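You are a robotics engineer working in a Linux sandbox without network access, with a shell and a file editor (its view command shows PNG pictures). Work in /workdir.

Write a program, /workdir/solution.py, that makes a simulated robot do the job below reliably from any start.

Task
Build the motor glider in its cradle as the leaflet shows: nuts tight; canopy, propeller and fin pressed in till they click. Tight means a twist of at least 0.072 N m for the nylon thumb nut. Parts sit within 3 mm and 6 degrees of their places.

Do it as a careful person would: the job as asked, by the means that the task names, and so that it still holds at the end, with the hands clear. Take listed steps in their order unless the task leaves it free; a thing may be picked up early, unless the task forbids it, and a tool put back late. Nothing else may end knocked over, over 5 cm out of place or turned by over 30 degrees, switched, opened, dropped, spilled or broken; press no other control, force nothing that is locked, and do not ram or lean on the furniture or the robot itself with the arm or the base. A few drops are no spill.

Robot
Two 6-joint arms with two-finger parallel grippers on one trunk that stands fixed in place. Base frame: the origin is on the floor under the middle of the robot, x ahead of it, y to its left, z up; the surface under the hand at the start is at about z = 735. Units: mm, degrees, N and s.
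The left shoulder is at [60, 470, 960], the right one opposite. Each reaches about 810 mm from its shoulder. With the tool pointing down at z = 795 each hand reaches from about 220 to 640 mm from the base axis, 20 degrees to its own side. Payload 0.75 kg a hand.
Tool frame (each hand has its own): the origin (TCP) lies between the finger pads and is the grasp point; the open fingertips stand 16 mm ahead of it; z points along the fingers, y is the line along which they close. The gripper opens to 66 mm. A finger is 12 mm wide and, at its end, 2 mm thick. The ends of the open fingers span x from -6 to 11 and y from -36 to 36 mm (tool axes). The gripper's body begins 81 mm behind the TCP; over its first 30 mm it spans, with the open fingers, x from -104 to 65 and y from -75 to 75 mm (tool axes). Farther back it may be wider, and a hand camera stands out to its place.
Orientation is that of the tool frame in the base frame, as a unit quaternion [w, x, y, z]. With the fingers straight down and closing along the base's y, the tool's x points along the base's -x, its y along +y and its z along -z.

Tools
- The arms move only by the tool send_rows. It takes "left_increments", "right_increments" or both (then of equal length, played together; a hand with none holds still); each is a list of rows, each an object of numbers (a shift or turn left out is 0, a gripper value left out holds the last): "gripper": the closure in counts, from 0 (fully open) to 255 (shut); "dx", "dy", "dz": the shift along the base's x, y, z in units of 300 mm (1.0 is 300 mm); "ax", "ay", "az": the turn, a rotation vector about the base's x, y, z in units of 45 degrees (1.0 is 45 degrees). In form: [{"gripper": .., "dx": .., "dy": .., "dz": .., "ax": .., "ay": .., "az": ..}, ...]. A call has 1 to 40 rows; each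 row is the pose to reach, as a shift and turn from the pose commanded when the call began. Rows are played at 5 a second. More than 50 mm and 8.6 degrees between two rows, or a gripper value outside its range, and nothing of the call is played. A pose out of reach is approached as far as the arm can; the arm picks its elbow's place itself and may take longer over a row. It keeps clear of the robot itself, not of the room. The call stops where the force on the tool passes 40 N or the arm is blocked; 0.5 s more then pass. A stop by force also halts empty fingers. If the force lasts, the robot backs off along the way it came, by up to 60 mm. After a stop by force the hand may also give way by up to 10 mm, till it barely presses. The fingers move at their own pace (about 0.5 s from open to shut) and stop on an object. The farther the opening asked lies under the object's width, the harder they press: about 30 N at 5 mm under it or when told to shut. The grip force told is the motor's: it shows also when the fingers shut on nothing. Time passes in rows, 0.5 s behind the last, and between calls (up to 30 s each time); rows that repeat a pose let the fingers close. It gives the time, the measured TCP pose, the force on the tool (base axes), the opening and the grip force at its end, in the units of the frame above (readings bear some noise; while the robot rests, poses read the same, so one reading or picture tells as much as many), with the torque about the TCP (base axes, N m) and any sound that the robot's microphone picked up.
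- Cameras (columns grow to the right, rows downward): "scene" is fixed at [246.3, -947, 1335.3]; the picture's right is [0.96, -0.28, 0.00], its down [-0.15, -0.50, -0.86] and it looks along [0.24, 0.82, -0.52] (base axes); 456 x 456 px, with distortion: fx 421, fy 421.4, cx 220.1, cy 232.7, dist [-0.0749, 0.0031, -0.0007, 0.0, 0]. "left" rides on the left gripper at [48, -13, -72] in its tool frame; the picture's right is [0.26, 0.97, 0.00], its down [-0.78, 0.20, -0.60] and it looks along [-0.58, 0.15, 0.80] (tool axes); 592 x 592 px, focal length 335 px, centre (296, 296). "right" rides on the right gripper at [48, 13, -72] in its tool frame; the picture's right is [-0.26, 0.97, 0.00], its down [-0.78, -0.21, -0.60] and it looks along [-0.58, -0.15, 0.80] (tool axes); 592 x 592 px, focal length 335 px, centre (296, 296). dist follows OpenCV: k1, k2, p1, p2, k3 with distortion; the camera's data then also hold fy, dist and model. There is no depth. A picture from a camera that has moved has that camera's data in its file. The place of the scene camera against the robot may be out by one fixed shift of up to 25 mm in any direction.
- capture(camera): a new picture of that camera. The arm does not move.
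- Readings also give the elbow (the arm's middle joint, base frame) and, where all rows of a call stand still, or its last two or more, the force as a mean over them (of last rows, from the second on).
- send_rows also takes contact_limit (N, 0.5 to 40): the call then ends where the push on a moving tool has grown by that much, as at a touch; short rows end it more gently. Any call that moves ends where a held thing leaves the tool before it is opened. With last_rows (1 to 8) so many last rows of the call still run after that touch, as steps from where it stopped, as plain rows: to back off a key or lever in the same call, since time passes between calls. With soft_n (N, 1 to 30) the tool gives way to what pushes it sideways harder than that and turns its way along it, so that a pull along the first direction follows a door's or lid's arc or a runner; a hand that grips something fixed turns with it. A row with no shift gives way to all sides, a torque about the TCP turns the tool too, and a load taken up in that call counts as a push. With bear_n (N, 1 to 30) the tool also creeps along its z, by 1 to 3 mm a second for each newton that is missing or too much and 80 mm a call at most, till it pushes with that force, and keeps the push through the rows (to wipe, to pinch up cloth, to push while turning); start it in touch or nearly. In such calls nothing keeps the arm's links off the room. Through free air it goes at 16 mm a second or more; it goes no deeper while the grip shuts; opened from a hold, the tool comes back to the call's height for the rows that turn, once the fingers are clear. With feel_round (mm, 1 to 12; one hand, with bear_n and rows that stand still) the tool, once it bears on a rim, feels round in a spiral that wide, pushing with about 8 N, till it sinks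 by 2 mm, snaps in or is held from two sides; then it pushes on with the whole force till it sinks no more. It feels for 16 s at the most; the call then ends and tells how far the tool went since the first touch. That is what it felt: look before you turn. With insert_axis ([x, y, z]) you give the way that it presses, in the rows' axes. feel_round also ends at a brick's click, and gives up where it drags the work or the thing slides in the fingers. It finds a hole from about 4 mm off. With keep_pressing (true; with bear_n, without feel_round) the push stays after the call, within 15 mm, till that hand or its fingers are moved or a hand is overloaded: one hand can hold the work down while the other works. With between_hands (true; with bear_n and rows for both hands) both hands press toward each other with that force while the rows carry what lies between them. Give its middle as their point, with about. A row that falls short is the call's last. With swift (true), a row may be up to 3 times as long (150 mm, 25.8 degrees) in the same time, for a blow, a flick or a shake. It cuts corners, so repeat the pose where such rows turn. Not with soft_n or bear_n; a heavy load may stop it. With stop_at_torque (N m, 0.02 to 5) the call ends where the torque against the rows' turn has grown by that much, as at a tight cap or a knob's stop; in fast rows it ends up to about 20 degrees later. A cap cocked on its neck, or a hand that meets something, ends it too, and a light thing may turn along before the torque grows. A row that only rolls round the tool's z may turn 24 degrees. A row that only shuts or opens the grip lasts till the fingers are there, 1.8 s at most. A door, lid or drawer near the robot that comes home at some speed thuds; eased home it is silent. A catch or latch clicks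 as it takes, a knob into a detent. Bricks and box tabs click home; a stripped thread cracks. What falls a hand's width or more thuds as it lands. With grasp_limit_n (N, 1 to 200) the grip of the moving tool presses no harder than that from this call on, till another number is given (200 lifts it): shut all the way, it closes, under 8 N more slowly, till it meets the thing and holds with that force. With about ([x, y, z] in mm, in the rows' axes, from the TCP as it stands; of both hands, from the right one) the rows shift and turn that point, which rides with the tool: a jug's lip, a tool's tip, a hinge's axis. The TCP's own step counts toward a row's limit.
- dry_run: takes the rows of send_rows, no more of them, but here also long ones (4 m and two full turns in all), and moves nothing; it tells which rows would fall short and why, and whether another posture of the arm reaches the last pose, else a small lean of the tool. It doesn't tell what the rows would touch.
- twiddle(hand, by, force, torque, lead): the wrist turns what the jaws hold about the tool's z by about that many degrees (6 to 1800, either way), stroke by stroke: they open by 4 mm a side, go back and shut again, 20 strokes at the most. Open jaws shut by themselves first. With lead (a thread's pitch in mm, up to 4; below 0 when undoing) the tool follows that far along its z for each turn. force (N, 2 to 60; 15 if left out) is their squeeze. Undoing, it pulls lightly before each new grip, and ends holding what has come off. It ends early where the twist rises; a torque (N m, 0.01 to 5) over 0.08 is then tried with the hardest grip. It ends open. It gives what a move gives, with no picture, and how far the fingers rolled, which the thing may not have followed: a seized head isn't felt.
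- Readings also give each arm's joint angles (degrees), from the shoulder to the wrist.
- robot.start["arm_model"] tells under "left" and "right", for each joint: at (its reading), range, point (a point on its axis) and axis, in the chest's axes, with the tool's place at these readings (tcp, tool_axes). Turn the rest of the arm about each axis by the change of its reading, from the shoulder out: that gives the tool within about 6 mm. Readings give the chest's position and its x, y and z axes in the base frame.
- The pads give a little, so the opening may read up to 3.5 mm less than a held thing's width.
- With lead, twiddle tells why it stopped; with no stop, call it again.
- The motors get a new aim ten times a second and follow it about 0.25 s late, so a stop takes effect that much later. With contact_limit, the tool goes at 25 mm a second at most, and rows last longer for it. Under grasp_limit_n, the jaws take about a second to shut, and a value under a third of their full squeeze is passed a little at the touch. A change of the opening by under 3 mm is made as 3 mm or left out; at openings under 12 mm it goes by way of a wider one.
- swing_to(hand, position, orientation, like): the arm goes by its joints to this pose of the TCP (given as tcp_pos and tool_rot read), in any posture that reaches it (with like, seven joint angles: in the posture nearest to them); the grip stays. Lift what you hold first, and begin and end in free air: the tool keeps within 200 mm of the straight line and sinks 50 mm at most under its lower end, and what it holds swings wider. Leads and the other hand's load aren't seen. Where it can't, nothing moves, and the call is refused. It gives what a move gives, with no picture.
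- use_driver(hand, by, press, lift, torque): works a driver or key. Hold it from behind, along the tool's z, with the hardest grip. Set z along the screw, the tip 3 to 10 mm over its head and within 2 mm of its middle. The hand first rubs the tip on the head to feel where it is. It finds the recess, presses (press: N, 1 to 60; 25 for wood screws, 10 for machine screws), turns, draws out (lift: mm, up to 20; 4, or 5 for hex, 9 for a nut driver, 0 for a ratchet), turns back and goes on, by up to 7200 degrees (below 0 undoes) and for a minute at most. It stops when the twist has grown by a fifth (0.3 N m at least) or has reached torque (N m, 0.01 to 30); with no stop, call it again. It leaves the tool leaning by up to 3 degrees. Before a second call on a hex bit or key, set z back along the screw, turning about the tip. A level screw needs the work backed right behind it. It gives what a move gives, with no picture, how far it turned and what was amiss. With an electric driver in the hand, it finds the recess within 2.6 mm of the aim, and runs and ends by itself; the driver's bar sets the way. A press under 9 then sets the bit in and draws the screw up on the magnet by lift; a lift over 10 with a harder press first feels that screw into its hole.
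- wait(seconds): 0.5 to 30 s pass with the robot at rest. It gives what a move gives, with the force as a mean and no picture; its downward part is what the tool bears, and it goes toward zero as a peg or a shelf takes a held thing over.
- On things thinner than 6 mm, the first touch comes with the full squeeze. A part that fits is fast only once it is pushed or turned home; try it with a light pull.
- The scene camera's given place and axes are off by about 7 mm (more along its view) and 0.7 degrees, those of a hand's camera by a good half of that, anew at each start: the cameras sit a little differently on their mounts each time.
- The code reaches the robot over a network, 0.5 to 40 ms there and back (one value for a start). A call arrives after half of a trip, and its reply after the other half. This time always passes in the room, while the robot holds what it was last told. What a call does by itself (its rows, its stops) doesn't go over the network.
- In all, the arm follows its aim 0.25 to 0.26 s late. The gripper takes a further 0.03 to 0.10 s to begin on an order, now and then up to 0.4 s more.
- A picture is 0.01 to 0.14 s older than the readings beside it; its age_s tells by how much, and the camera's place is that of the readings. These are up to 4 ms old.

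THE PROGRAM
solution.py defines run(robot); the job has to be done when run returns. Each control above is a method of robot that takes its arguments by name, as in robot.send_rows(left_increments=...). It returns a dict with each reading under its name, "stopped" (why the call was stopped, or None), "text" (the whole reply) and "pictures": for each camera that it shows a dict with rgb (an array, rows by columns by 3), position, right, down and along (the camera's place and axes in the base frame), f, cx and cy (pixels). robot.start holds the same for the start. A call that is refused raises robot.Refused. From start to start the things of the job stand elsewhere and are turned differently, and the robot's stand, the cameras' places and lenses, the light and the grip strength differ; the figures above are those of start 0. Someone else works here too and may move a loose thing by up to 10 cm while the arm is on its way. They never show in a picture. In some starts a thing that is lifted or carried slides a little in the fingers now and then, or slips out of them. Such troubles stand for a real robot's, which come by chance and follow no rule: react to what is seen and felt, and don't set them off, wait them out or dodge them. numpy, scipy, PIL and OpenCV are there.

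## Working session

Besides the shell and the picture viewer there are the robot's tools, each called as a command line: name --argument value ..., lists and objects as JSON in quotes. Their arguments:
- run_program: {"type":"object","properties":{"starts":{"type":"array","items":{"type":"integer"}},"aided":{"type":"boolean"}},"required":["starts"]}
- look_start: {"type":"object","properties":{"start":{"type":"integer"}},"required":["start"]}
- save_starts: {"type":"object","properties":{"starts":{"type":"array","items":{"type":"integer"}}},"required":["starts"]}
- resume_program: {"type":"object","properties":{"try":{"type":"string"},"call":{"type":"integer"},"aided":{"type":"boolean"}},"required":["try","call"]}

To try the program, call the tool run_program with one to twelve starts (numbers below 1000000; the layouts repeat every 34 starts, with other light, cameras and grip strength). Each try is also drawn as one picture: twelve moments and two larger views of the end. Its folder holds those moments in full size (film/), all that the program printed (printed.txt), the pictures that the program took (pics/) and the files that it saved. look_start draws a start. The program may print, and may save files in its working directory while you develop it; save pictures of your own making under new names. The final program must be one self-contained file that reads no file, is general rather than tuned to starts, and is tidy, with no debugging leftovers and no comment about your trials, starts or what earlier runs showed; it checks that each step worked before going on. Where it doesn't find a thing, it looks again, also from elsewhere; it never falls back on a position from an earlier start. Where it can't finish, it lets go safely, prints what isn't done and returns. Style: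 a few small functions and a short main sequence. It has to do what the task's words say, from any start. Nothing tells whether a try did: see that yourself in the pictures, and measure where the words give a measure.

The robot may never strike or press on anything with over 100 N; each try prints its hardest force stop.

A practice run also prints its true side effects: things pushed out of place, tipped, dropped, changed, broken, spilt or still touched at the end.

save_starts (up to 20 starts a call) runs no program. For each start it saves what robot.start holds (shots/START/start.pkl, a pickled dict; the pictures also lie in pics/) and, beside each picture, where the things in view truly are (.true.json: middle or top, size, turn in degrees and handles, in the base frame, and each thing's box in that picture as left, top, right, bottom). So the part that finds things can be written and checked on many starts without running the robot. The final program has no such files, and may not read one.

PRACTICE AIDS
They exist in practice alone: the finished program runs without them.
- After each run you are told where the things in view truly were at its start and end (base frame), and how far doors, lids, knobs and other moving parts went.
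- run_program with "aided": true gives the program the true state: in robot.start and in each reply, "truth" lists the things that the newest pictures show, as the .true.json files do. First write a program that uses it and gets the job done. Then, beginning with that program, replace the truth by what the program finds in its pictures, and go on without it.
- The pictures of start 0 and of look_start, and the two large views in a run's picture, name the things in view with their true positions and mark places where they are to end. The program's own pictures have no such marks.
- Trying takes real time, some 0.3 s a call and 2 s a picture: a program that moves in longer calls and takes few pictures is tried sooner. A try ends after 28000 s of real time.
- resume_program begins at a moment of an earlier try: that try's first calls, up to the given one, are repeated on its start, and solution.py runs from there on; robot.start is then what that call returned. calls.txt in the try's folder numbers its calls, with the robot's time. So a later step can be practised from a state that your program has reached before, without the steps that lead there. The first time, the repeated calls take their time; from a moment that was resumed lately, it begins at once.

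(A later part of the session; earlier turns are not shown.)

```bash
cd /workdir; cat src/h_job.py src/i_main.py
```

```text
from g_find import *  #DEV


# ---------------------------------------------------------------- taking and putting down

def rehearse(arm, goal, straight, way=Z):
    """Practises an approach short of its end, until the hand arrives on the mark."""
    for attempt in range(4):
        arm.close_in(goal, straight, way)
        miss = arm.miss(goal, apply(goal, PINCH))
        note('rehearsed', miss)  #DEV
        if norm(miss[:3]) < 2.5:
            break


def arrive(arm, goal, straight, way=Z):
    """Comes to a pose, again if the hand ends off the mark."""
    for attempt in range(6):
        arm.close_in(goal, straight, way)
        miss = arm.miss(goal, apply(goal, PINCH))
        note('arrived', miss, arm.force)  #DEV
        if norm(miss[:3]) < 1.6 + 0.4 * attempt:
            return
        if miss[:3] @ way > 3 and arm.force @ way > 7:
            break
    raise Trouble('the hand does not get there')


def approach(bench, arm, part, hold, gap):
    """Brings the open hand over a part and makes sure that the grip still suits how it lies; gives the height to come down from."""
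    tool = part.frame @ hold
    pinch, points = apply(tool, PINCH), apply(part.frame, part.cloud)
    rise = points[norm((points - pinch)[:, :2], axis=1) < 45, 2].max() - pinch[2] + 6
    rise = max(rise, bench.headroom(apply(tool, hand_cloud(gap)[0]), part))
    bench.travel(arm, pose((rise + 10) * Z) @ tool @ pose(-25 * Z), gap)
    view = arm.look()
    if not measure(bench, arm, view, part, part.frame) and len(view.samples(part.shape, part.frame, screens(bench, arm, part))[0]) > 20:
        part.lose(pinch)
        raise Trouble(f'the {part.name} is not where it was')
    if norm(between(tool, part.frame @ hold, pinch)) > 6 and not bench.opening(part, part.frame, hold, part.widths[part.grip], 1.5):
        raise Trouble(f'the {part.name} needs another grip')
    return rise


def take(bench, arm, part, hold, rise):
    """Grips a part with the tool at a pose in the part's frame; it lines up with the fingers in the grip planned."""
    width = part.widths[part.grip]
    rehearse(arm, pose((rise + 2) * Z) @ part.frame @ hold, min(rise, 18))
    measure(bench, arm, arm.look(), part, part.frame)
    arrive(arm, part.frame @ hold, rise)
    arm.grip(0, 7 if part.foam and width > 10 else 200)
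    arm.step([np.zeros(6)] * 2)
    arm.load, arm.hold, arm.width = part, inv(arm.tool) @ part.frame, width
    note('gripped', arm.gap, arm.squeeze, width, between(hold, inv(arm.hold))[:3], arm.force)  #DEV
    if not arm.holds():
        raise Trouble(f'the {part.name} was missed')
    arm.hold[1, 3] -= apply(arm.hold @ hold, PINCH)[1]
    skew = rotvec(inv(part.grips[part.grip]) @ hold)
    measure_load(bench, arm, arm.look(), spread(2, 1, 1, 2, 1, 3), np.linspace(skew, 0 * skew, 1 + round(norm(skew) / 6)))


def pull(bench, arm, shift):
    """Draws the held part away and tells whether it has come free; if it sticks or the glider comes along, takes it back."""
    start = arm.tool
    on_glider = room([(bench.glider, bench.fuselage)], apply(start @ arm.hold, arm.load.cloud)) < 4
    arm.glide(pose(shift) @ start)
    if arm.force[2] < -7 or (on_glider and comes_along(bench, arm, (arm.tool - start)[:3, 3])):
        arm.glide(pose(-shift) @ arm.tool)
        return False
    return True


def lift(bench, arm):
    """Raises the part just gripped clear of the things round it."""
    part, shift, start = arm.load, bench.way_out(arm), arm.tool
    height = max(part.depth + 15, bench.headroom(apply(start, arm.cloud(arm.gap)) + shift)) + 8
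    note('lift', shift, height)  #DEV
    for step in [5 * Z, 5 * Z + shift] if shift.any() else []:
        arm.glide(pose(step) @ start)
    if not pull(bench, arm, height * Z + shift + (start - arm.tool)[:3, 3]):
        part.fast = seat_near(bench, part, apply(start, PINCH)) is not None and apply(start, PINCH)[2] > 45
        raise Trouble(f'the {part.name} does not come free')
    part.source, part.frame = part.frame if apply(start, PINCH)[2] < 45 else part.source, None


def release(bench, arm):
    """Opens the fingers, slowly where foam has to spring back, and draws them clear."""
    part = arm.load
    part.frame, arm.load = arm.tool @ arm.hold, None
    gap = bench.opening(part, part.frame, inv(arm.hold), arm.width) or arm.width + 7
    if part.foam and arm.gap < arm.width - 4:
        arm.step([np.zeros(6)] * 12, np.linspace(arm.gap, arm.width + 3.5, 12))
    arm.grip(gap)
    arm.glide(pose(35 * Z) @ arm.tool)


def look_at_load(bench, arm, doubt):
    view = arm.look()
    if not arm.holds():
        raise Trouble(f'the {arm.load.name} has slipped out')
    measure_load(bench, arm, view, doubt)
    return view


def put_down(bench, arm, frame):
    """Sets the held part down on the board."""
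    part = arm.load
    bench.travel(arm, pose(40 * Z) @ frame @ inv(arm.hold))
    look_at_load(bench, arm, spread(0.7, 0.3, 0.7, 0.3, 1, 0.3))
    goal = frame @ inv(arm.hold)
    rehearse(arm, pose(12 * Z) @ goal, 12)
    part.frame = frame
    arm.close_in(pose(-Z) @ goal, 12)
    arm.push(goal, -Z, frame[:3, 3], 2)
    arm.relax()
    release(bench, arm)
    part.frame = moved(frame, (part.frame - frame)[:3, 3] * (1, 1, 0))


def unload(bench, arm):
    """Puts the held part back in its holder or, if it has none or the grip doesn't suit that, on the handiest free place."""
    part = arm.load
    frames = np.array([part.source, *bench.lays(part, part.steady)[0]])
    tools = frames @ inv(arm.hold)
    costs = strain(arm.joints_at(tools)) + 10 * tools[:, 2, 2] - 2 * frames[:, 2, 2]
    costs[0] += 4 if part.home is None or part.upset else -4
    suits = (frame for frame in frames[np.argsort(costs)[:40]] if bench.opening(part, frame, inv(arm.hold), arm.width, 2))
    put_down(bench, arm, next(suits, part.source))


# ---------------------------------------------------------------- seating

def seat_at(bench, part, height):
    return bench.fuselage @ pose(part.way * (part.thread + height)) @ part.seat


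def holding(bench, arm, height):
    """The tool's pose with the held part that far out of its seat."""
    return seat_at(bench, arm.load, height) @ inv(arm.hold)


def offset(bench, arm):
    """How far the held part is out of its seat, and how far beside it."""
    shift = between(seat_at(bench, arm.load, 0), arm.tool @ arm.hold)[:3]
    return shift @ arm.load.way, shift - shift @ arm.load.way * arm.load.way


def check_load(bench, arm, slid, sunk):
    """Measures the held part and the glider from where the hand is; tells whether the glider is seen."""
    view = look_at_load(bench, arm, spread(0.7, 0.3, 0.7, 0.5, 2, 0.3))
    seen = measure_glider(bench, arm, view, seat_at(bench, arm.load, arm.load.depth)[:3, 3], slid, sunk)
    note('offset', *offset(bench, arm), rotvec(arm.tool @ arm.hold @ inv(seat_at(bench, arm.load, 0))))  #DEV
    return seen > 0.38


def peephole(bench, arm):
    """A pose near the seat in which the held part hides little of it."""
    part, mouth, choices = arm.load, seat_at(bench, arm.load, arm.load.depth)[:3, 3], []
    for shift in ((0, 0, 25), (-30, 0, 25), (30, 0, 25), (0, -45, 30), (0, 45, 30), (0, 70, 25), (-65, 0, 25), (65, 0, 25)):
        tool = pose(shift) @ holding(bench, arm, part.depth + 5)
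        view = View.planned(tool @ arm.mount)
        points, tangents, _ = view.samples(bench.glider, bench.fuselage, [(part.shape, tool @ arm.hold), (fingers(arm.gap), tool)])
        weights = 1 / (1 + (norm(apply(bench.fuselage, points) - mouth, axis=1) / 60) ** 2)
        free = room(bench.obstacles(), apply(tool @ arm.hold, part.cloud)) > 10
        choices.append((min(*(weights @ tangents[:, :2] ** 2), 12) - norm(shift) / 15 + 100 * free - min(strain(arm.joints_at(tool)), 50), tool))
    return max(choices, key=lambda choice: choice[0])[1]


def hover(bench, arm):
    """Measures the seat, and brings the held part in front of it."""
    part = arm.load
    bench.travel(arm, peephole(bench, arm))
    if not check_load(bench, arm, 3, 0.3) or astray(bench, 15):
        settle(bench)
        bench.travel(arm, peephole(bench, arm))
        check_load(bench, arm, 3, 0.3)
    tool = holding(bench, arm, part.depth if part.drops else 0 if part.clicks else 2)
    if room(bench.obstacles(), apply(tool, hand_cloud(arm.gap)[0])) < -2 or strain(arm.joints_at(tool), 6) == np.inf:
        part.shun()
        raise Trouble(f'the {part.name} sits badly in the fingers')
    if not part.way @ Z and bench.other(arm).aim is None:
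        hold_board(bench, bench.other(arm))
    rehearse(arm, holding(bench, arm, part.depth + 7), 12, part.way)
    check_load(bench, arm, 0.3, 0.3)


def tipped(bench, arm):
    """By how many degrees the held part is turned from its seat."""
    return norm(rotvec(inv(seat_at(bench, arm.load, 0)) @ arm.tool @ arm.hold)[:2 if arm.load.thread else 3])


def shove(bench, arm, height, force, allowance=(0, 0, 0)):
    """Pushes the held part to a height over its seat. A click is its own only if it is about there."""
    part = arm.load
    arm.push(pose(allowance) @ holding(bench, arm, height), -force * part.way, seat_at(bench, part, height)[:3, 3], 2)
    part.clicked |= bool(part.clicks and arm.clicked and offset(bench, arm)[0] < 6)


def follows(bench, arm, height):
    """Pushes the held part lightly to a height over its seat; tells whether it goes there without tipping in the fingers."""
    shove(bench, arm, height, 1)
    check_load(bench, arm, 1, 2)
    return offset(bench, arm)[0] < height + 4.5 and tipped(bench, arm) < 9


def enter(bench, arm, dither):
    """Offers the held part to its seat and that much to either side; tells whether it went in instead of meeting the rim."""
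    part, allowance = arm.load, np.zeros(3)
    past = min(7, 0.65 * part.depth)
    height = part.depth - past
    for side in (0, 1, -1):
        arm.close_in(pose(allowance + side * dither) @ holding(bench, arm, height), past + 11, part.way)
        out, aside = offset(bench, arm)
        note('peck', out - height, aside, arm.force)  #DEV
        aside -= side * dither
        allowance = aside * (1 - 1.2 / max(norm(aside), 2)) + (out - height) * part.way
        if out < height + 3 or side < 0:
            check_load(bench, arm, 1, 2)
            out, aside = offset(bench, arm)
            if tipped(bench, arm) > 7:
                break
            if out < height + past / 2 and norm(aside) < (2.5 if height < 10 else 1.7):
                return height < 10 or follows(bench, arm, height - 5)
    return False


def poise(bench, arm):
    """Brings the held part exactly over its seat, to drop in when it is let go; tells whether it is there."""
    part, allowance = arm.load, np.zeros(3)
    for attempt in range(14):
        arm.close_in(pose(allowance) @ holding(bench, arm, part.depth + 0.5), 8)
        out, aside = offset(bench, arm)
        note('poise', out, aside, arm.force)  #DEV
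        allowance = 0.4 * aside
        if norm(aside) < 0.5 + attempt / 25 and out < part.depth + 2:
            return True
    return False


def press(bench, arm):
    """Pushes the held part home, lightly or harder and harder until it clicks; tells whether it got there."""
    part, allowance = arm.load, np.zeros(3)
    for force in np.arange(0.3, 11 if part.name == 'canopy' else 21, 2.5) if part.clicks else [2]:
        shove(bench, arm, 0, force, allowance)
        out, aside = offset(bench, arm)
        allowance -= 0.7 * aside
        note('push', force, out, aside, arm.force)  #DEV
        if part.clicked or norm(aside) > 5 or out * part.way[2] < -6:
            break
    arm.relax()
    return part.clicked or (part.way @ Z and -6 < out < 2.5)


def fingertip(point, lean, azimuth=0):
    """The pose of the shut fingers at a point, leaning away from the robot."""
    turn = rot(azimuth * Z) @ rot((180 - lean) * Y)
    return pose(point - turn @ PINCH, turn)


def touch(bench, arm, tool):
    """Brings the shut fingers down to a pose."""
    bench.travel(arm, pose(40 * Z) @ tool, 0)
    arm.look()
    rehearse(arm, pose(15 * Z) @ tool, 10)
    arm.close_in(tool, 15)


def handiest(bench, point, rather_left=0):
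    """The arm that comes down on a point most upright, the left one being allowed that much more lean, and its pose there."""
    choices = []
    for arm, lean, skew in itertools.product(bench.free(), range(0, 36, 2), (0, -25, 25)):
        tool = fingertip(point, lean, arm.joints_at(fingertip(point, 0))[0] + skew)
        cost = lean + abs(skew) / 5 + 2 * strain(arm.joints_at(pose(20 * Z) @ tool))
        choices.append((cost - rather_left * (arm.side == 'left'), arm, tool))
    return min(choices, key=lambda choice: choice[0])[1:]


def tamp(bench, point, forces, start=None):
    """Presses the shut fingers on a point, coming from a start, with these forces in turn; gives the arm and whether it has clicked."""
    arm, tool = handiest(bench, point)
    touch(bench, arm, pose(Z + (0 if start is None else start - point)) @ tool)
    for force in forces:
        arm.push(tool, -force * Z, point, 2 if start is None else 8)
        note('tamp', force, arm.miss(tool, point)[:3], arm.force)  #DEV
        if (clicked := arm.clicked) or norm(arm.miss(tool, point)[:2]) > 6:
            break
    withdraw(arm)
    arm.grip(66)
    return arm, clicked


def withdraw(arm):
    arm.relax()
    arm.glide(pose(40 * Z) @ arm.tool)


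# ---------------------------------------------------------------- the glider in its cradle

def astray(bench, slack):
    """Whether the glider has rolled, or slid by more than the slack."""
    return abs(bench.fuselage[2, 0]) > 0.06 or abs(bench.fuselage[1, 3]) > slack


def roll_back(bench):
    """Rights the glider by pressing on its high side, between the studs."""
    crown = np.array([13 * np.sign(bench.fuselage[2, 0]), np.mean(STUDS), 80])
    crown[2] += 9 * any(part.done for part in bench.parts if part.name == 'wing')
    tamp(bench, apply(moved(FUSELAGE_HOME, bench.fuselage[1, 3] * Y), crown), [5], apply(bench.fuselage, crown))


def slide_back(bench):
    """Draws the glider to the stop behind its tail, by its front stud."""
    stud = np.array([0, STUDS[0], 94.5])
    arm, tool = handiest(bench, apply(bench.fuselage, stud))
    bench.travel(arm, pose(30 * Z) @ tool, 30)
    measure_glider(bench, arm, arm.look(), apply(tool, PINCH), 3, 0.3)
    point, slid = apply(bench.fuselage, stud), bench.fuselage[1, 3]
    tool = pose(point - apply(tool, PINCH)) @ tool
    rehearse(arm, pose(14 * Z) @ tool, 12)
    arrive(arm, tool, 14)
    arm.grip(0, 8)
    arm.push(pose(-slid * Y) @ arm.tool, -1.5 * np.sign(slid) * Y, point, 8)
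    arm.relax()
    arm.grip(30)
    arm.glide(pose(35 * Z) @ arm.tool)
    note('slid back', slid)  #DEV
    bench.fuselage = FUSELAGE_HOME


def settle(bench):
    """Looks how the glider lies in its cradle, and sets it straight."""
    for arm in bench.free():
        if arm.aim is not None:
            withdraw(arm)
    for attempt in range(4):
< truncated lines 336-364 >
...lide(pose(45 * way) @ arm.tool, width + 20)
    return False


def haul(bench, arms, stroke, force):
    """Slides the board with the hands that hold it, each giving that force along x, and finds it again."""
    starts, rows = [arm.tool for arm in arms], {}
    shares = (1 - np.cos(np.pi * np.clip(np.arange(-4, 36) / 28, 0, 1))) / 2
    efforts = np.interp(np.arange(40), (-1, 4, 32, 37), (0, force, force, 0))
    for arm, start in zip(arms, starts):
        path = [pose(share * stroke) @ start for share in shares]
        aims = [arm.pushing(tool, effort * X, apply(tool, PINCH)) for tool, effort in zip(path, efforts)]
        rows[arm.side + '_increments'] = as_rows([between(tool_for(arm.joints), tool_for(aim)) for aim in aims])
    reply = bench.robot.send_rows(**rows)
    for arm in arms:
        arm.read(reply)
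    shift = np.mean([(arm.tool - start)[:3, 3] for arm, start in zip(arms, starts)], 0) * (1, 1, 0)
    note('stroke', [between(start, arm.tool) for arm, start in zip(arms, starts)], arms[0].force)  #DEV
    for arm in bench.arms:
        arm.board_moved(shift)
    for arm in arms:
        arm.grip(arm.gap + 20)
        arm.glide(pose(-45 * arm.tool[:3, 2] + 10 * Z) @ arm.tool)
    for part in bench.parts:
        if part.frame is not None and apply(part.frame, part.cloud)[:, 2].min() < -3:
            part.lose(part.frame[:3, 3] - shift)
    bench.park(*arms[1:])
    for arm in bench.arms:
        find_bearings(bench, arm, 1)
    note('board', [arm.board[:3, 3] for arm in bench.arms], [heading(arm.board) for arm in bench.arms])  #DEV


def draw_board(bench, distance):
    """Draws the board nearer by the cradle's middle post; tells whether it has come."""
    arm, before = max(bench.arms, key=lambda arm: arm.joints_at(fingertip(MIDDLE_POST[0][0], 40))[2]), bench.board_distance()
    for attempt in range(3):
        if bench.board_distance() > distance + 16 + 18 * (distance == HANDY) and take_hold(bench, arm, MIDDLE_POST):
            haul(bench, [arm], (distance - bench.board_distance()) * (X - 0.1 * np.sign(arm.shoulder[1]) * Y), -11)
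    return bench.board_distance() < before - 8


def return_board(bench):
    """Pushes the board back to where it stood, by the holders near its ends."""
    for attempt in range(3):
        stroke = (bench.board_home - bench.board_place()) * (1, 1, 0)
        if norm(stroke) < 20:
            return
        bench.park(*bench.arms)
        arms = [arm for arm, handles in zip(bench.arms, END_HOLDERS) if take_hold(bench, arm, handles)]
        if arms:
            haul(bench, arms, stroke, 12 * unit(stroke)[0] / len(arms))
    raise Trouble('the board is not back in its place')


def hold_board(bench, arm):
    """Presses the board down with the shut fingers, so that it stays put under a push from the side."""
    cloud, slack = hand_cloud(0)
    tools = [fingertip(point, lean) for point in corners(np.arange(-30, 91, 15), np.arange(-390, -239, 15), [0]) for lean in (0, 10, 20)]
    for tool in sorted(tools, key=lambda tool: strain(arm.joints_at(tool)) + 5 * tool[2, 2]):
        if room(bench.things(), apply(tool, cloud), slack) > 15:
            touch(bench, arm, tool)
            arm.push(tool, -25 * Z, apply(tool, PINCH))
            return


# ---------------------------------------------------------------- the nuts

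def about_tool(arm, turns):
    """Rows that roll the tool about its own z."""
    return np.outer(turns, np.r_[0, 0, 0, tool_for(arm.joints)[:3, 2]])


def roll(arm, turns, gaps):
    """Opens the fingers and rolls the wrist through some angles, with a gap for each; gives the reason of a stop."""
    return arm.rows(about_tool(arm, np.r_[np.linspace(arm.joints[5], turns[0], 4), turns] - arm.joints[5]), 4 * [22] + gaps)


def straddle(bench, nut):
    """Brings the open fingertips down round a nut on its stud; gives the arm.

    Strokes draw the glider away from the arm's shoulder, and from the left that is against the stop behind its tail.
    """
    arm, tool = handiest(bench, seat_at(bench, nut, 3)[:3, 3], 40)
    bench.travel(arm, pose(30 * Z) @ tool, 24)
    inspect(bench, nut, arm)
    if not entered(bench, nut):
        raise Trouble('the nut is not on its stud')
    tool = pose((nut.frame[:3, 3] - apply(tool, PINCH - 0.4 * X)) * (1, 1, 0)) @ tool
    bench.travel(arm, pose(30 * Z) @ tool, 24)
    rehearse(arm, pose(14 * Z) @ tool, 12)
    arrive(arm, tool, 14)
    note('straddle', arm.side, angle(arm.tool[:3, 2], -Z), misfit(bench, nut), bench.fuselage[:3, 3])  #DEV
    return arm


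def twist(arm, middle, **options):
    """Gives the nut one firm stroke; tells whether it has held out against the torque at which that was to stop."""
    roll(arm, 2 * [middle - 20], 2 * [10])
    stopped = arm.rows(about_tool(arm, np.arange(5, 41, 5)), 10, **options)
    note('twist', options, 'torque' in stopped, arm.joints[5] - middle, -arm.moment @ tool_for(arm.joints)[:3, 2], arm.gap, arm.squeeze)  #DEV
    return 'torque' in stopped and 12.5 < arm.gap < 19


def run_down(arm, middle, height):
    """Spins a nut down from a height with light strokes, half a millimetre a batch; tells whether it has come to a stop."""
    stroke = np.linspace(-34, 34, 4)
    for batch in range(int(2 * max(height, 0)) + 6):
        if batch > 2 * height - 1 and twist(arm, middle, stop_at_torque=0.09):
            return True
        stopped = roll(arm, middle + np.tile(np.r_[-stroke, stroke], 5)[4:], (5 * (4 * [22] + 4 * [13]))[4:])
        note('strokes', arm.gap, arm.squeeze, apply(arm.tool, PINCH), arm.force)  #DEV
        if stopped or not 13.5 < arm.gap < 23:
            break
    return False


def clamp(arm, middle):
    """Twists a nut until it has twice held out against twice the torque asked for; tells whether it has.

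    A stop turns the wrist back a little, so the last stroke runs to its end.
    """
    stops = 0
    for _ in range(8):
        stops += twist(arm, middle, stop_at_torque=0.14)
        if stops == 2 or not 12.5 < arm.gap < 19:
            break
    twist(arm, middle)
    return stops == 2


def tighten(bench, nut):
    """Runs a nut down until it stops, clamps it with a fresh grip and makes sure that it lies on the wing."""
    clamps = 0
    for attempt in range(10):
        arm, tight = straddle(bench, nut), False
        middle = arm.joints[5]
        if clamps:
            tight, clamps = clamp(arm, middle), clamps - 1
        elif run_down(arm, middle, misfit(bench, nut)[0]):
            clamps = 2
        arm.grip(24)
        roll(arm, [middle], [24])
        arm.glide(pose(35 * Z) @ arm.tool)
        if tight:
            inspect(bench, nut, arm)
            if is_home(bench, nut):
                return
    raise Trouble('the nut does not get tight')
from h_job import *  #DEV


# ---------------------------------------------------------------- the job

def plan_carry(bench, part, aside):
    """Finds a part and a way to carry it; if there is none, draws the board nearer or lets the fingers graze things."""
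    while True:
        search(bench, [part])
        if plan := bench.plan(part, aside):
            return plan
        nearer = max(bench.board_distance() - 45, NEAREST, bench.board_home[0] - LONGEST_PULL)
        if nearer > bench.board_distance() - 16 or not draw_board(bench, nearer):
            break
    if plan := bench.plan(part, aside, 2.5) or bench.plan(part, aside, 5):
        return plan
    part.lose(part.frame[:3, 3])
    raise Trouble(f'the {part.name} cannot be reached')


def carry(bench, part, aside=False):
    """Picks a part up. Gives the arm if its grip suits the seat; else puts the part where it can be taken better."""
    arm, part.grip, part.frame, hold, gap, goal, last = plan_carry(bench, part, aside)
    note('PLAN', part.name, arm.side, part.grip, last, angle((part.frame @ hold)[:3, 2], -Z), angle((goal @ part.grips[part.grip])[:3, 2], -Z), goal[:3, 3])  #DEV
    rise = approach(bench, arm, part, hold, gap)
    try:
        take(bench, arm, part, hold, rise)
    except Trouble:
        part.shun()
        raise
    lift(bench, arm)
    if last and not aside:
        part.seat = pose(part.seat[:3, 3], (inv(bench.fuselage) @ goal)[:3, :3])
        return arm
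    put_down(bench, arm, goal)
    return None


def keep_in_reach(bench, nut):
    """Moves a nut aside if the wing would be in the way of taking it."""
    for attempt in range(3):
        search(bench, [nut])
        if not bench.stays_in_reach(nut):
            carry(bench, nut, True)


def let_go(bench, arm):
    """Leaves the held part at its seat, and looks how it lies unless it has clicked."""
    part = arm.load
    release(bench, arm)
    if bench.other(arm).aim is not None:
        withdraw(bench.other(arm))
        bench.fuselage = FUSELAGE_HOME
    if not part.clicked:
        inspect(bench, part, arm)


def seat(bench, part):
    """Fetches a part and puts it in its seat."""
    arm = next(filter(None, (carry(bench, part) for _ in range(4))), None)
    if arm is None:
        raise Trouble(f'no good grip on the {part.name}')
    across = np.cross(part.way, X)
    for dither in (0 * X, 0 * X) if part.drops else 1.2 * np.array([0 * X, 0 * X, X, across, 0 * X]):
        hover(bench, arm)
        note('CP', 'over%d' % bench.parts.index(part))  #DEV
        if poise(bench, arm) if part.drops else enter(bench, arm, dither) and (part.thread or press(bench, arm)):
            return let_go(bench, arm)
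        arm.relax()
        if not pull(bench, arm, (part.depth + 14) * part.way):
            return let_go(bench, arm)
    part.shun()
    raise Trouble(f'the {part.name} does not go in')


def push_home(bench, part):
    """Presses a part that is in its seat all the way in."""
    if part.crown is not None:
        arm, clicked = tamp(bench, apply(seat_at(bench, part, 0), part.crown), np.arange(4, 17, 2.5) if part.clicks else [4])
        part.clicked |= clicked and part.clicks
        inspect(bench, part, arm)
    else:
        arm, part.grip, part.frame, hold, gap, *_ = plan_carry(bench, part, False)
        if not part.way @ Z:
            hold_board(bench, bench.other(arm))
        take(bench, arm, part, hold, approach(bench, arm, part, hold, gap))
        press(bench, arm)
        let_go(bench, arm)
    part.clicked |= part.clicks and is_flush(bench, part)


def install(bench, part):
    """Builds one part in, and makes sure of it."""
    search(bench, [part])
    if part.stuck or not (part.clicked or entered(bench, part)):
        part.stuck = False
        seat(bench, part)
    if part.thread and entered(bench, part):
        note('CP', 'on%d' % bench.parts.index(part))  #DEV
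        tighten(bench, part)
    elif entered(bench, part) and not is_home(bench, part):
        push_home(bench, part)
        part.stuck = not is_home(bench, part)
    if not is_home(bench, part):
        part.lose(seat_at(bench, part, 0)[:3, 3], True)
        raise Trouble(f'the {part.name} does not sit right')
    bench.set_done(part, True)
    note('CP', 'done%d' % bench.parts.index(part))  #DEV


def recheck(bench, part):
    """Looks at a part that was built in, presses it if it is one that clicks, and takes it off the list if it is not home."""
    bench.set_done(part, False)
    part.frame, part.clicked = bench.fuselage @ part.seat, False
    try:
        inspect(bench, part)
        if part.clicks and entered(bench, part):
            push_home(bench, part)
    finally:
        part.clicked |= bool(part.clicks and entered(bench, part) and misfit(bench, part)[0] < 3)
        bench.set_done(part, is_home(bench, part))


def secure(bench):
    """Presses the parts that click again while one was heard to pop out, and sets the glider straight if it has shifted."""
    for name in ('canopy', 'fin', 'propeller'):
        for part in bench.parts:
            if part.name == name and part.done and bench.unsnapped() > 0:
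                recheck(bench, part)
    if astray(bench, 2 if bench.parts[-1].done else 7):
        settle(bench)


def recover(bench):
    """Gets both hands empty and clear after something has gone wrong."""
    for arm in sorted(bench.arms, key=lambda arm: arm.load is not None):
        arm.relax()
        part, pinch = arm.load, apply(arm.tool, PINCH)
        if part is not None and (part.clicked or arm.holds() and (part.frame is not None or bench.upset > 3)):
            release(bench, arm)
        elif part is not None and arm.holds():
            arm.glide(pose((part.depth + 10) * part.way + 10 * Z) @ arm.tool)
            unload(bench, arm)
            if part.home is None:
                part.lose(part.frame[:3, 3], True)
        elif part is not None or pinch[2] < 130:
            arm.load = None
            arm.grip(min(max(arm.gap, arm.width if part else 0) + 8, 66))
            arm.glide(pose(45 * Z) @ arm.tool)
            if part is not None:
                part.lose(pinch, True)


def persist(bench, tries, task, *arguments):
    """Does a task, again after each mishap; tells whether it got done."""
    for attempt in range(tries):
        try:
            if bench.upset:
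                recover(bench)
            bench.upset = 0
            task(bench, *arguments)
            return True
        except Exception as trouble:
            print(f'{task.__name__}: {trouble}')
            note('TROUBLE', task.__name__, trouble if isinstance(trouble, Trouble) else __import__('traceback').format_exc())  #DEV
            bench.upset += 1
    return False


def build(bench):
    """Builds the parts in, in the leaflet's order, as far as that works."""
    while (part := next((part for part in bench.parts if not part.done), None)) and part.tries < 12:
        before, part.tries = bench.parts[bench.parts.index(part) - 1], part.tries + 1
        if part.name == 'propeller' and part.tries == 1:
            for nut in bench.parts[-2:]:
                persist(bench, 3, keep_in_reach, nut)
        if part.tries > 1:
            persist(bench, 1, settle)
        if part.tries % 4 == 3 and before.done and not before.clicks:
            persist(bench, 1, recheck, before)
        else:
            persist(bench, 1, install, part)
        persist(bench, 1, secure)


def park_both(bench):
    bench.park(*bench.arms)


def run(robot):
    bench, undone = Bench(robot), []
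    if persist(bench, 3, wake):
        persist(bench, 3, draw_board, HANDY)
        note('CP', 'pulled')  #DEV
        persist(bench, 1, search, bench.parts)
        note('CP', 'found')  #DEV
        build(bench)
        undone += ['the board is not back in its place'] * (not persist(bench, 3, return_board))
        undone += ['the glider is not straight in its cradle'] * (not persist(bench, 2, settle))
        persist(bench, 2, secure)
    persist(bench, 3, park_both)
    undone += [f'the {part.name} is not built in' for part in bench.parts if not part.done] + ['a part has popped out'] * (bench.unsnapped() > 0)
    print(f"Not done: {'; '.join(undone)}" if undone else 'The glider is built.')
```

```bash
cd /workdir; cat src/d_arm.py src/f_plan.py
```

```text
from c_view import *  #DEV


# ---------------------------------------------------------------- the arms

UPPER_ARM, FOREARM, HAND = np.array([59.55, 0.0, 300.0]), 300.0, 199.8
LOWEST, HIGHEST = np.array([-120, -90, 18, -150, 12, -166]), np.array([120, 66, 160, 150, 120, 166])
STICTION = np.array([0.23, 0.42, 0.3, 0.07, 0.07, 0.07])
STIFFNESS = np.radians([43, 265, 227, 78, 37, 10.4]) * 1000
SCATTER = spread(0.8, 0.8, 0.8, 0.25, 0.25, 0.25)
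ERROR_DOUBT = spread(40, 40, 8, 0.7, 0.7, 0.7, 0.7, 0.7, 0.7, 3, 3, 3, 1, 1, 1, 0.4, 0.4, 0.4, *np.sqrt(np.diag(SCATTER)))


def tool_for(joints):
    """The tool's pose, from the shoulder."""
    upper = rot(joints[0] * Z) @ rot(joints[1] * Y)
    fore = upper @ rot(joints[2] * Y)
    hand = fore @ rot(joints[3] * Z) @ rot(joints[4] * Y) @ rot(joints[5] * Z)
    return pose(upper @ UPPER_ARM + FOREARM * fore[:, 2] + HAND * hand[:, 2], hand)


def joints_for(tools):
    """Joint angles for one or many tool poses; out of reach the arm is stretched toward them."""
    wrist = tools[..., :3, 3] - HAND * tools[..., :3, 2]
    (x, y, z), far, upper, crook = np.moveaxis(wrist, -1, 0), norm(wrist, axis=-1), norm(UPPER_ARM), np.arctan2(*UPPER_ARM[::2])
    waist = np.arctan2(y, x)
    shoulder = np.arctan2(np.hypot(x, y), z) - np.arccos(np.clip((far ** 2 + upper ** 2 - FOREARM ** 2) / (2 * upper * far), -1, 1)) - crook
    elbow = np.arccos(np.clip((far ** 2 - upper ** 2 - FOREARM ** 2) / (2 * upper * FOREARM), -1, 1)) + crook
    (cw, cp), (sw, sp) = np.cos([waist, shoulder + elbow])[..., None], np.sin([waist, shoulder + elbow])[..., None]
    out, side, up = cw * tools[..., 0, :3] + sw * tools[..., 1, :3], cw * tools[..., 1, :3] - sw * tools[..., 0, :3], tools[..., 2, :3]
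    down, along = cp * out - sp * up, sp * out + cp * up
    return np.degrees(np.stack([waist, shoulder, elbow, np.arctan2(side[..., 2], down[..., 2]), np.arccos(np.clip(along[..., 2], -1, 1)),
                                np.arctan2(along[..., 1], -along[..., 0])], -1))


def strain(joints, slack=0):
    """How awkward a posture is: it grows near the joints' ends and as the arm stretches, and is inf out of reach."""
    spare = np.minimum(joints - LOWEST, HIGHEST - joints).min(-1) + slack
    return np.where(spare > 0, 8 / (np.abs(spare) + 4) + (np.maximum(52 - joints[..., 2], 0) / 12) ** 2, np.inf)


def slopes(function, values, about=None):
    """How the pose that a function gives changes with each of its values."""
    here = function(values)
    return np.array([between(here, function(values + step), about) for step in 0.01 * np.eye(len(values))]).T / 0.01


def subdivided(path, shift=32.0, turn=7.0):
    """A path of joint angles in steps that move the tool by no more than these."""
    result = []
    for start, end in zip(path, path[1:]):
        tools = [tool_for(joints) for joints in np.linspace(start, end, 7)]
        steps = np.array([between(a, b) for a, b in zip(tools, tools[1:])])
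        count = 6 * max(norm(steps[:, :3], axis=1).max() / shift, norm(steps[:, 3:], axis=1).max() / turn)
        result += list(np.linspace(start, end, int(count) + 2)[1:])
    return np.array(result)


def as_rows(steps):
    return [dict(zip(('dx', 'dy', 'dz', 'ax', 'ay', 'az'), step)) for step in (np.array(steps) / (300, 300, 300, 45, 45, 45)).tolist()]


def camera_of(picture):
    return pose(picture['position'], np.array([picture['right'], picture['down'], picture['along']]).T)


class Arm:
    """One arm with its hand and camera. It learns how its readings differ from where the hand truly is."""

    def __init__(self, robot, side, sounds):
        self.robot, self.side, self.sounds = robot, side, sounds
        self.shoulder = np.add(robot.start['chest position'], robot.start['arm_model'][side]['point'][1])
        self.rest = np.array([-8 if side == 'left' else 8, -8, 95, 0, 85, 0])
        self.errors, self.error_doubt = np.zeros(24), ERROR_DOUBT.copy()
        self.read(robot.start)
        self.mount = self.nominal_mount = inv(tool_for(self.joints)) @ pose(-self.shoulder) @ camera_of(robot.start['pictures'][side])
        self.finger_views, self.looked_from, self.mounted, self.located = [], self.joints, False, False
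        self.load = self.hold = self.aim = self.mat_colour = None

    def read(self, reply):
        w, *axis = reply[self.side + '_tool_rot']
        turn = 2 * np.degrees(np.arctan2(norm(axis), w)) * unit(np.array(axis))
        self.joints = joints_for(pose(reply[self.side + '_tcp_pos'] - self.shoulder, turn))
        self.gap, self.squeeze = reply[self.side + '_finger_gap'], reply[self.side + '_grip_force']
        self.force, self.clicked = np.array(reply[self.side + '_wrist_force']), self.listen(reply) > 0
        self.moment = np.array(reply[self.side + '_moment'])  #DEV
        return reply

    def listen(self, reply):
        """Notes how many more parts were heard to snap in than to pop out."""
        heard = str(reply.get('heard'))
        clicks = len(re.findall('snap|click', heard)) - heard.count('pop')
        if clicks:
            self.sounds[reply['time']] = clicks
        return clicks

    def ends(self, errors):
        """What the errors put before and behind the chain of joints; the last six hold only near the present posture."""
        tip = errors[12:18] + errors[18:]
        return pose(self.shoulder - (520, 0, 747) + errors[:3], errors[3:6]), pose(tip[:3], tip[3:])

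    def tool_at(self, joints, errors=None):
        errors = self.errors if errors is None else errors
        base, tip = self.ends(errors)
        return base @ tool_for(joints + errors[6:12]) @ tip

    def joints_at(self, tools):
        base, tip = self.ends(self.errors)
        return joints_for(inv(base) @ tools @ inv(tip)) - self.errors[6:12]

    @property
    def tool(self):
        return self.tool_at(self.joints)

    @property
    def hand(self):
        return fingers(self.gap), self.tool

    def cloud(self, gap):
        """Points over the hand and what it holds, in the tool's frame."""
        return np.r_[hand_cloud(gap)[0][::3], np.zeros((0, 3)) if self.load is None else apply(self.hold, self.load.cloud)]

    @property
    def parked(self):
        return norm(self.joints - self.rest) < 6

    @property
    def board(self):
        """The board's pose in the robot's base frame."""
        return inv(self.ends(self.errors)[0] @ pose(-self.shoulder))

    def board_moved(self, shift, roughness=1.0):
        """Allows for a move of the board that is known only roughly."""
        levers = np.zeros((24, 3))
        levers[:2, :2], levers[:3, 2], levers[5, 2] = np.eye(2), np.radians(np.cross(Z, self.ends(self.errors)[0][:3, 3])), 1
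        self.errors[:3] -= shift
        self.error_doubt = self.error_doubt + levers @ spread(*roughness * np.array([20, 15, 3])) @ levers.T

    # ------------------------------------------------------------ seeing

    def capture(self):
        reply = self.robot.capture(camera=self.side)
        self.listen(reply)
        return reply['pictures'][self.side]

    def camera_at(self, errors):
        return self.tool_at(self.joints, errors) @ self.mount

    def look(self, picture=None, landmarks=None):
        """Takes a picture, and improves the arm's calibration by what it shows of the board."""
        picture = picture or self.capture()
        kept = np.r_[np.ones(18), np.full(6, 0.97 * np.exp(-norm(self.joints - self.looked_from) / 40))]
        self.errors, self.error_doubt, self.looked_from = kept * self.errors, np.outer(kept, kept) * self.error_doubt, self.joints
        self.error_doubt[18:, 18:] += (1 - kept[-1] ** 2) * SCATTER
        view, change = View(picture, self.camera_at(self.errors)), slopes(self.camera_at, self.errors)
        doubt = change @ self.error_doubt @ change.T + SCATTER
        if landmarks and (np.diag(doubt)[:3].max() > 7 ** 2 or np.diag(doubt)[3:].max() > 1.5 ** 2):
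            doubt = view.find_board(landmarks, doubt, (fingers(self.gap - 6), self.tool))
        weight = view.fit_grid(doubt) if doubt is not None and self.mounted else None
        self.located = weight is not None
        if self.located:
            self.mat_colour = np.median(np.log(view.rgb[view.board_mask()] + 8), 0)
            self.calibrate(view.camera, inv(weight) + SCATTER / 100)
        view.camera, view.hand, view.mat_colour = self.camera_at(self.errors), self.hand, self.mat_colour
        return view

    def calibrate(self, camera, doubt):
        """Fits the errors to a pose that the camera is measured to have."""
        before = self.errors
        for _ in range(3):
            change = slopes(self.camera_at, self.errors)
            gain = self.error_doubt @ change.T @ inv(change @ self.error_doubt @ change.T + doubt)
            self.errors = before + gain @ (between(self.camera_at(self.errors), camera) + change @ (self.errors - before))
        self.error_doubt = self.error_doubt - gain @ change @ self.error_doubt
        self.error_doubt = (self.error_doubt + self.error_doubt.T) / 2

    def find_fingers(self, picture):
        """Measures where the camera sits on the hand, from the fingers' outlines in this picture and the earlier ones."""
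        view, shape, shifts = View(picture, self.nominal_mount), fingers(self.gap), corners(*3 * [np.linspace(-18, 18, 25)])
        scores, frames = view.contrasts(shape, pose(), shifts), [self.nominal_mount @ inv(self.mount)]
        self.finger_views.append((view, shape))
        for _ in range(10):
            shift = shifts[scores.argmax()]
            scores[norm(shifts - shift, axis=1) < 3] = 0
            frames.append(view.fit(shape, pose(shift), spread(4, 4, 4, 0.4, 0.4, 0.4), reaches=(6, 4, 2))[0])
        ratings = np.mean([[quality(view.fit(shape, frame, spread(*6 * [0.05]), reaches=[2])) for frame in frames]
                           for view, shape in self.finger_views], 0)
        best = frames[ratings.argmax()]
        note('fingers', ratings[0], ratings.max(), between(pose(), best))  #DEV
        if ratings.max() > 0.7:
            if norm(between(frames[0], best)[:3]) > 2:
                self.error_doubt = ERROR_DOUBT.copy()
            self.mount, self.mounted = inv(best) @ self.nominal_mount, True

    # ------------------------------------------------------------ moving

    def holds(self):
        least = self.width / 4 if self.load.foam else self.width - 4.5
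        return self.squeeze > 1 and least < self.gap < self.width + 3

    def rows(self, steps, gap=None, **options):
        """Sends shifts and turns from the pose last commanded, and gives the reason if the call was stopped."""
        rows = as_rows(steps)
        for row, opening in zip(rows, () if gap is None else np.broadcast_to(gap, len(rows))):
            row['gripper'] = int(np.clip((66.2 - opening) / 0.2612, 0, 255)) if opening else 255
        try:
            reply = self.read(self.robot.send_rows(**{self.side + '_increments': rows}, **options))
        except self.robot.Refused as refusal:
            raise Trouble(str(refusal)) from None
        if self.aim is not None:
            self.aim = tool_for(self.joints) if reply['stopped'] else moved(self.aim, steps[-1])
        return reply['stopped'] or ''

    def step(self, steps, gap=None, **options):
        """Plays rows to their end. Foam that gives in the grip is reported as lost; then the rest is sent again."""
        start = tool_for(self.joints) if self.aim is None else self.aim
        stopped = self.rows(steps, gap, **options)
        if 'left the tool' in stopped and (self.load is None or self.holds()):
            rest, row = np.array([between(tool_for(self.joints), moved(start, step)) for step in steps]), int(re.search(r'\d+', stopped)[0])
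            done = min(range(max(row - 3, 1), row + 1), key=lambda index: norm(rest[index - 1]))
            if done < len(rest):
                self.step(rest[done:], gap)
        elif stopped and 'reach' not in stopped and 'short' not in stopped:
            raise Trouble(stopped)

    def send(self, aims, gap=None, touching=False):
        """Sends joint angles. In free air the arm is taken to be where it was last sent; in touch its aim is kept track of."""
        start = tool_for(self.joints) if self.aim is None else self.aim
        self.aim = start if touching else None
        self.step([between(start, tool_for(aim)) for aim in aims], gap)

    def play(self, path, gap=None):
        """Goes through joint angles from where the arm is now, a little ahead of them to overcome friction."""
        lead = STICTION * np.tanh(np.diff(np.vstack([self.joints, path]), axis=0) / 0.1)
        self.send(np.vstack([path + lead, path[-1] + lead[-1], path[-1]]), gap)

    def follow(self, path, gap=None):
        """Goes along a path of any length through free air."""
        path = subdivided([self.joints, *path])
        while len(path):
            turns = [norm(rotvec(tool_for(joints) @ inv(tool_for(self.joints)))) for joints in path[:36]]
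            count = int(np.sum(np.maximum.accumulate(turns) < 150))
            self.play(path[:count], gap)
            path = path[count:]
            path = subdivided([self.joints, *path], 40, 8) if len(path) else path

    def glide(self, goal, gap=None):
        """Goes to a tool pose near by on a straight line."""
        start, change = self.tool, between(self.tool, goal)
        count = int(max(norm(change[:3]) / 10, norm(change[3:]) / 5)) + 1
        path = self.joints_at(np.array([moved(start, change * share) for share in np.linspace(0, 1, count + 1)[1:]]))
        path[:, 2] = np.maximum(path[:, 2], 17)
        self.play(path, gap)

    def close_in(self, goal, straight, way=Z, gap=None):
        """Backs off and comes to a pose, on a straight line for the last stretch.

        The joints always arrive from the same side, so friction shifts them alike each time and a repeat makes up for it.
        """
        axes = self.ends(self.errors)[0][:3, :3]
        step, way = (between(self.tool, goal).reshape(2, 3) @ axes).ravel(), way @ axes
        aside = rot(self.joints[0] * Z) @ (-9, 8, 14) + 8 * (way - way[2] * Z)
        clear, top = max(straight + step[:3] @ way, 0) * way, step + np.r_[straight * way + aside, 0, 0, 0]
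        start = np.r_[clear, 0, 0, 0]
        count = int(max(norm((top - start)[:3]) / 20, norm(top[3:]) / 4)) + 2
        rows = [start] * (1 + int(norm(clear) / 10)) if clear.any() else []
        rows = [row * (index + 1) / len(rows) for index, row in enumerate(rows)] + [*np.linspace(start, top, count)[1:], top, top]
        rows += [top - np.r_[share * aside, 0, 0, 0] for share in (0.3, 0.55, 0.8)]
        slow = min(straight, 18)
        heights = np.r_[np.arange(straight, slow, -7), np.linspace(slow, 0, int(slow / 3) + 2)]
        rows += [step + np.r_[height * way, 0, 0, 0] for height in heights]
        self.step(rows, gap)

    def miss(self, goal, point):
        """How far a point that rides with the tool is from its mark at the goal, and how far the tool is turned."""
        return between(goal, self.tool, point)

    def pushing(self, tool, force, point):
        """The joint angles to aim for so that the tool, if it is held up at a pose, pushes with a force at a point."""
        joints = self.joints_at(tool)
        return joints + np.degrees(slopes(self.tool_at, joints, point)[:3].T @ force) / STIFFNESS

    def push(self, goal, force, point, rows=4):
        start, end = self.joints if self.aim is None else joints_for(self.aim), self.pushing(goal, force, point)
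        count = max(rows, len(subdivided([start, end], 25, 5)))
        self.send([*np.linspace(start, end, count + 1)[1:], end], touching=True)

    def relax(self):
        """Takes back whatever the arm aims beyond where it is."""
        if self.aim is not None:
            self.send(subdivided([joints_for(self.aim), self.joints], 15, 3))

    def grip(self, gap, force=200):
        self.step([np.zeros(6)], gap, grasp_limit_n=force)
from e_kit import *  #DEV


# ---------------------------------------------------------------- planning

Carry = collections.namedtuple('Carry', 'arm grip start take gap end last')


def room(things, points, slack=0.0):
    """The least room between some points and the things."""
    return min(shape.distance(apply(inv(frame), points), np.broadcast_to(slack, len(points))) for shape, frame in things)


def assembled(parts):
    """The fuselage with these parts in their seats."""
    shapes = [FUSELAGE] + [part.shape.at(part.seat) for part in parts]
    return Shape([solid for shape in shapes for solid in shape.solids], [mark for shape in shapes for mark in shape.marks])


class Bench:
    """The arms and what is known of the things on the table."""

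    def __init__(self, robot):
        self.robot, self.sounds = robot, {}
        self.arms = [Arm(robot, side, self.sounds) for side in ('left', 'right')]
        self.parts, self.glider, self.fuselage, self.board_home, self.upset = kit(), FUSELAGE, FUSELAGE_HOME, None, 0

    def other(self, arm):
        return self.arms[arm is self.arms[0]]

    def free(self):
        return [arm for arm in self.arms if arm.load is None]

    def board_place(self):
        return np.mean([arm.board[:3, 3] for arm in self.arms], 0)

    def board_distance(self):
        return self.board_place()[0]

    def set_done(self, part, done):
        part.done = done
        self.glider = assembled([part for part in self.parts if part.done])

    def unsnapped(self):
        """How many of the parts that have clicked in were heard to pop out again."""
        return sum(part.clicked for part in self.parts) - sum(self.sounds.values())

    def things(self, but=None):
        away = [but] + [arm.load for arm in self.arms]
        lying = [(part.shape, part.frame) for part in self.parts if part not in away and not part.done and part.frame is not None]
        return [(STANDS, pose()), (self.glider, self.fuselage)] + lying

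    def obstacles(self, but=None):
        return [(GROUND, pose()), (BEAM, inv(self.arms[0].board))] + self.things(but)

    def landmarks(self):
        """The big things by which the board is known."""
        shapes = [shape.at(frame) for shape, frame in self.things() if shape is self.glider or shape is WING]
        return Shape([solid for shape in shapes for solid in shape.solids], [MAT] + shapes[0].marks[:3])

    def opening(self, part, frame, hold, width, leeway=0):
        """How far the fingers can open to come down round a part that lies at a frame, or None.

        They touch nothing, or graze loose parts by no more than the leeway, and the stands and the glider by less.
        """
        things, tool = self.obstacles(part), frame @ hold
        for gap in np.minimum(width + np.array([1.5, 22, 14, 10, 7]), 66):
            (points, slack), wide = hand_cloud(gap), gap > width + 2
            points, lifts = apply(tool, points), (6, 14, 24, 36) if wide else ()
            points, slack = np.vstack([points] + [points[::3] + lift * Z for lift in lifts]), np.r_[slack, np.tile(slack[::3], len(lifts))]
            free = all(room([thing], points, slack) > max(gap - width, 5) / 10 - leeway * share
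                       for thing, share in zip(things, itertools.chain((0, 0, 0.4, 0.4), itertools.repeat(1))))
            if not wide and not free:
                break
            if wide and free and (part.foam or room([(part.shape, frame)], points) > 2 - leeway / 3):
                return gap
        return None

    def headroom(self, points, but=None):
        """How far some points have to be lifted to be well clear of the things."""
        return next((lift for lift in range(0, 84, 6) if room(self.things(but), points + lift * Z) > 12), 84)

    def way_out(self, arm):
        """The least shift that takes a part just gripped from under whatever overhangs it."""
        points, things = apply(arm.tool, arm.cloud(arm.gap)) + 4 * Z, self.things()
        least = min(room(things, points), 2) - 1
        for shift in sorted(corners(*2 * [np.arange(-42, 43, 6)], [0]), key=norm):
            if all(room(things, points + shift + lift * Z) > 1.5 for lift in range(arm.load.depth + 4, 80, 10)):
                if all(room(things, points + share * shift) > least for share in (0.25, 0.5, 0.75, 1)):
                    return shift
        return np.zeros(3)

    def hold_costs(self, part, frames, way=Z, skew=(0, 0)):
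        """How awkward each grip is for each arm with the part at each frame; inf where it is out of reach."""
        tools = askew(np.asarray(frames)[:, None] @ part.grips, *skew)
        leans = np.degrees(np.arccos(np.clip(-tools[..., 2, 2], -1, 1)))
        fair = leans < np.where(tools[..., 2, 0] > 0, 46, 56)
        costs = np.full((len(frames), len(self.arms), len(part.grips)), np.inf, 'f4')
        for index, arm in enumerate(self.arms):
            strains = [strain(arm.joints_at(pose(way * height) @ tools[fair])) for height in (0, part.depth + 8)]
            costs[:, index][fair] = (leans[fair] / 25) ** 2 + np.maximum(*strains)
        return costs + part.costs + norm(skew) / 3

    def spots(self, part, beyond):
        """Free places for putting a part down, that far from the board's middle line or more, and how crowded each is."""
        half = norm(part.shape.high - part.shape.low) / 2
        places = corners(np.arange(-145, 130, 15), [y for y in range(-420, 421, 30) if abs(y) >= beyond], [0])
        things = self.things(part) + [(assembled(self.parts), self.fuselage)]
        free = np.min([solid.distance(apply(inv(frame), places + lift * Z)) for shape, frame in things for solid in shape.solids
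                       for lift in (8, 50, 90)], 0)
        free = np.minimum(np.minimum(free, 70), (BOARD_HALF - np.abs(places[:, :2])).min(1) + 8) - half
        chosen = []
        for index in np.argsort(-free):
            if free[index] > 6 and all(norm(places[index] - places[other]) > 70 for other in chosen):
                chosen.append(index)
        return places[chosen], 25 / (free[chosen] + 10)

    def lays(self, part, rests, beyond=0):
        """Frames in which a part could be put down, and how crowded each is."""
        places, crowded = self.spots(part, beyond)
        frames = [pose(place, turn * Z) @ rest for place in places for turn in range(0, 360, 30) for rest in rests]
        return np.reshape(frames, (-1, 4, 4)), np.repeat(crowded, 12 * len(rests))

    def stops(self, part, rests, beyond=0):
        """Frames in which a part could be put down, and the costs of holding it there."""
        frames, crowded = self.lays(part, rests, beyond)
        return frames, self.hold_costs(part, frames) + crowded[:, None, None]

    def chain(self, part, takes, goals, stops=None, leeway=0):
        """The cheapest way to one of the goals, with up to two stops: its cost and its first carry, or None.

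        Takes are the ways to pick the part up, as (frame, skew) with the costs of each grip; those found blocked are struck out.
        """
        (starts, first), ends = takes, len(goals[0])
        frames, costs = goals if stops is None else map(np.concatenate, zip(goals, stops))
        free = functools.cache(lambda node, grip: self.opening(part, frames[node], part.grips[grip], part.widths[grip]))
        while True:
            onward, stages = np.where(np.arange(len(frames)) < ends, 0, np.inf), []
            for _ in range(3):
                totals = costs + onward[:, None, None]
                stages.append((totals.argmin(0), costs + totals.min(0)))
                onward = np.minimum(onward, stages[-1][1].min((1, 2)) + 4)
            totals = first + totals.min(0)
            for start, arm, grip in zip(*np.unravel_index(np.argsort(totals, None)[:np.isfinite(totals).sum()], totals.shape)):
                frame, skew = starts[start]
                take = inv(frame) @ askew(frame @ part.grips[grip], *skew)
                if gap := self.opening(part, frame, take, part.widths[grip], leeway):
                    break
                first[start, :, grip] = np.inf
            else:
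                return None
            node = stages.pop()[0][arm, grip]
            carry, needs = Carry(self.arms[arm], grip, frame, take, gap, frames[node], node < ends), [(node, grip)]
            while node >= ends:
                targets, finish = stages.pop()
                hold = np.unravel_index(finish[node].argmin(), finish[node].shape)
                needs += [(node, hold[1]), (targets[hold], hold[1])]
                node = targets[hold]
            blocked = [need for need in needs if not free(*need)]
            if not blocked:
                return totals[start, arm, grip], carry
            for node, grip in blocked:
                costs[node, :, grip] = np.inf

    def takes(self, part, skews=SKEWS):
        frames = part.frame @ part.twins
        return [(frame, skew) for skew in skews for frame in frames], np.concatenate([self.hold_costs(part, frames, Z, skew) for skew in skews])

    def seats(self, part):
        frames = self.fuselage @ pose(part.drops * part.depth * Z) @ part.seat @ part.twins
        return frames, 2 * self.hold_costs(part, frames, part.way)

    def plan(self, part, aside=False, leeway=0):
        """The next carry toward a part's seat or to a place aside, by way of free places where that is much easier, or None."""
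        takes, goals = self.takes(part), self.stops(part, part.steady[:1], 270) if aside else self.seats(part)
        best = self.chain(part, takes, goals, None, leeway)
        for rests, fair in ((part.steady[:1], 8), (part.steady, 1000)):
            if best is None or (best[0] > fair and (part.home is None or part.upset)):
                best = self.chain(part, takes, goals, self.stops(part, rests), leeway)

    def stays_in_reach(self, part):
        """Whether a part will still be easy to take when the parts before it have been built in."""
        before = self.parts[:self.parts.index(part)]
        glider, self.glider = self.glider, assembled(before)
        cost, carry = self.chain(part, self.takes(part, SKEWS[:1]), self.seats(part)) or (np.inf, None)
        self.glider = glider
        if cost > 9:
            return False
        hand, coming = apply(carry.start @ carry.take, hand_cloud(carry.gap)[0]), [other for other in before if not other.done]
        return all(room([(other.shape, self.fuselage @ other.seat)], hand + lift * Z) > 14 for other in coming for lift in range(0, 91, 15))

    def route(self, arm, goal, gap):
        """Joint angles that lead to the goal's, over whatever is in the way."""
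        points = arm.cloud(gap)

        def clearance(joints):
            return room(self.obstacles(), apply(arm.tool_at(joints), points))

        def needed(joints):
            return min(20, *(spare + norm(arm.tool_at(joints)[:3, 3] - place) / 5 for place, spare in ends))

        ends = [(arm.tool_at(joints)[:3, 3], clearance(joints) - 1) for joints in (arm.joints, goal)]
        for lift in (0, 4, 8, 14, 22, 32):
            up = np.array([0, -lift, 0, 0, 0, 0])
            path = [arm.joints + up, goal + up, goal] if lift else [goal]
            over = subdivided([arm.joints + up, goal + up], 15, 6)
            if all(clearance(joints) > (20 if lift else needed(joints)) for joints in over):
                break
        return path

    def travel(self, arm, goal, gap=None):
        """Takes a hand to a pose in free air; the other hand makes way first."""
        other = self.other(arm)
        if other.aim is None and min(norm((other.tool - tool)[:2, 3]) for tool in np.linspace(arm.tool, goal, 6)) < 400:
            self.park(other)
        joints = np.clip(arm.joints_at(goal), LOWEST - 4, HIGHEST + 4)
        arm.follow(self.route(arm, joints, arm.gap if gap is None else max(gap, arm.gap)), gap)

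    def park(self, *arms):
        for arm in arms:
            if not arm.parked:
                arm.follow(self.route(arm, arm.rest, 66), 66 if arm.load is None else None)
```

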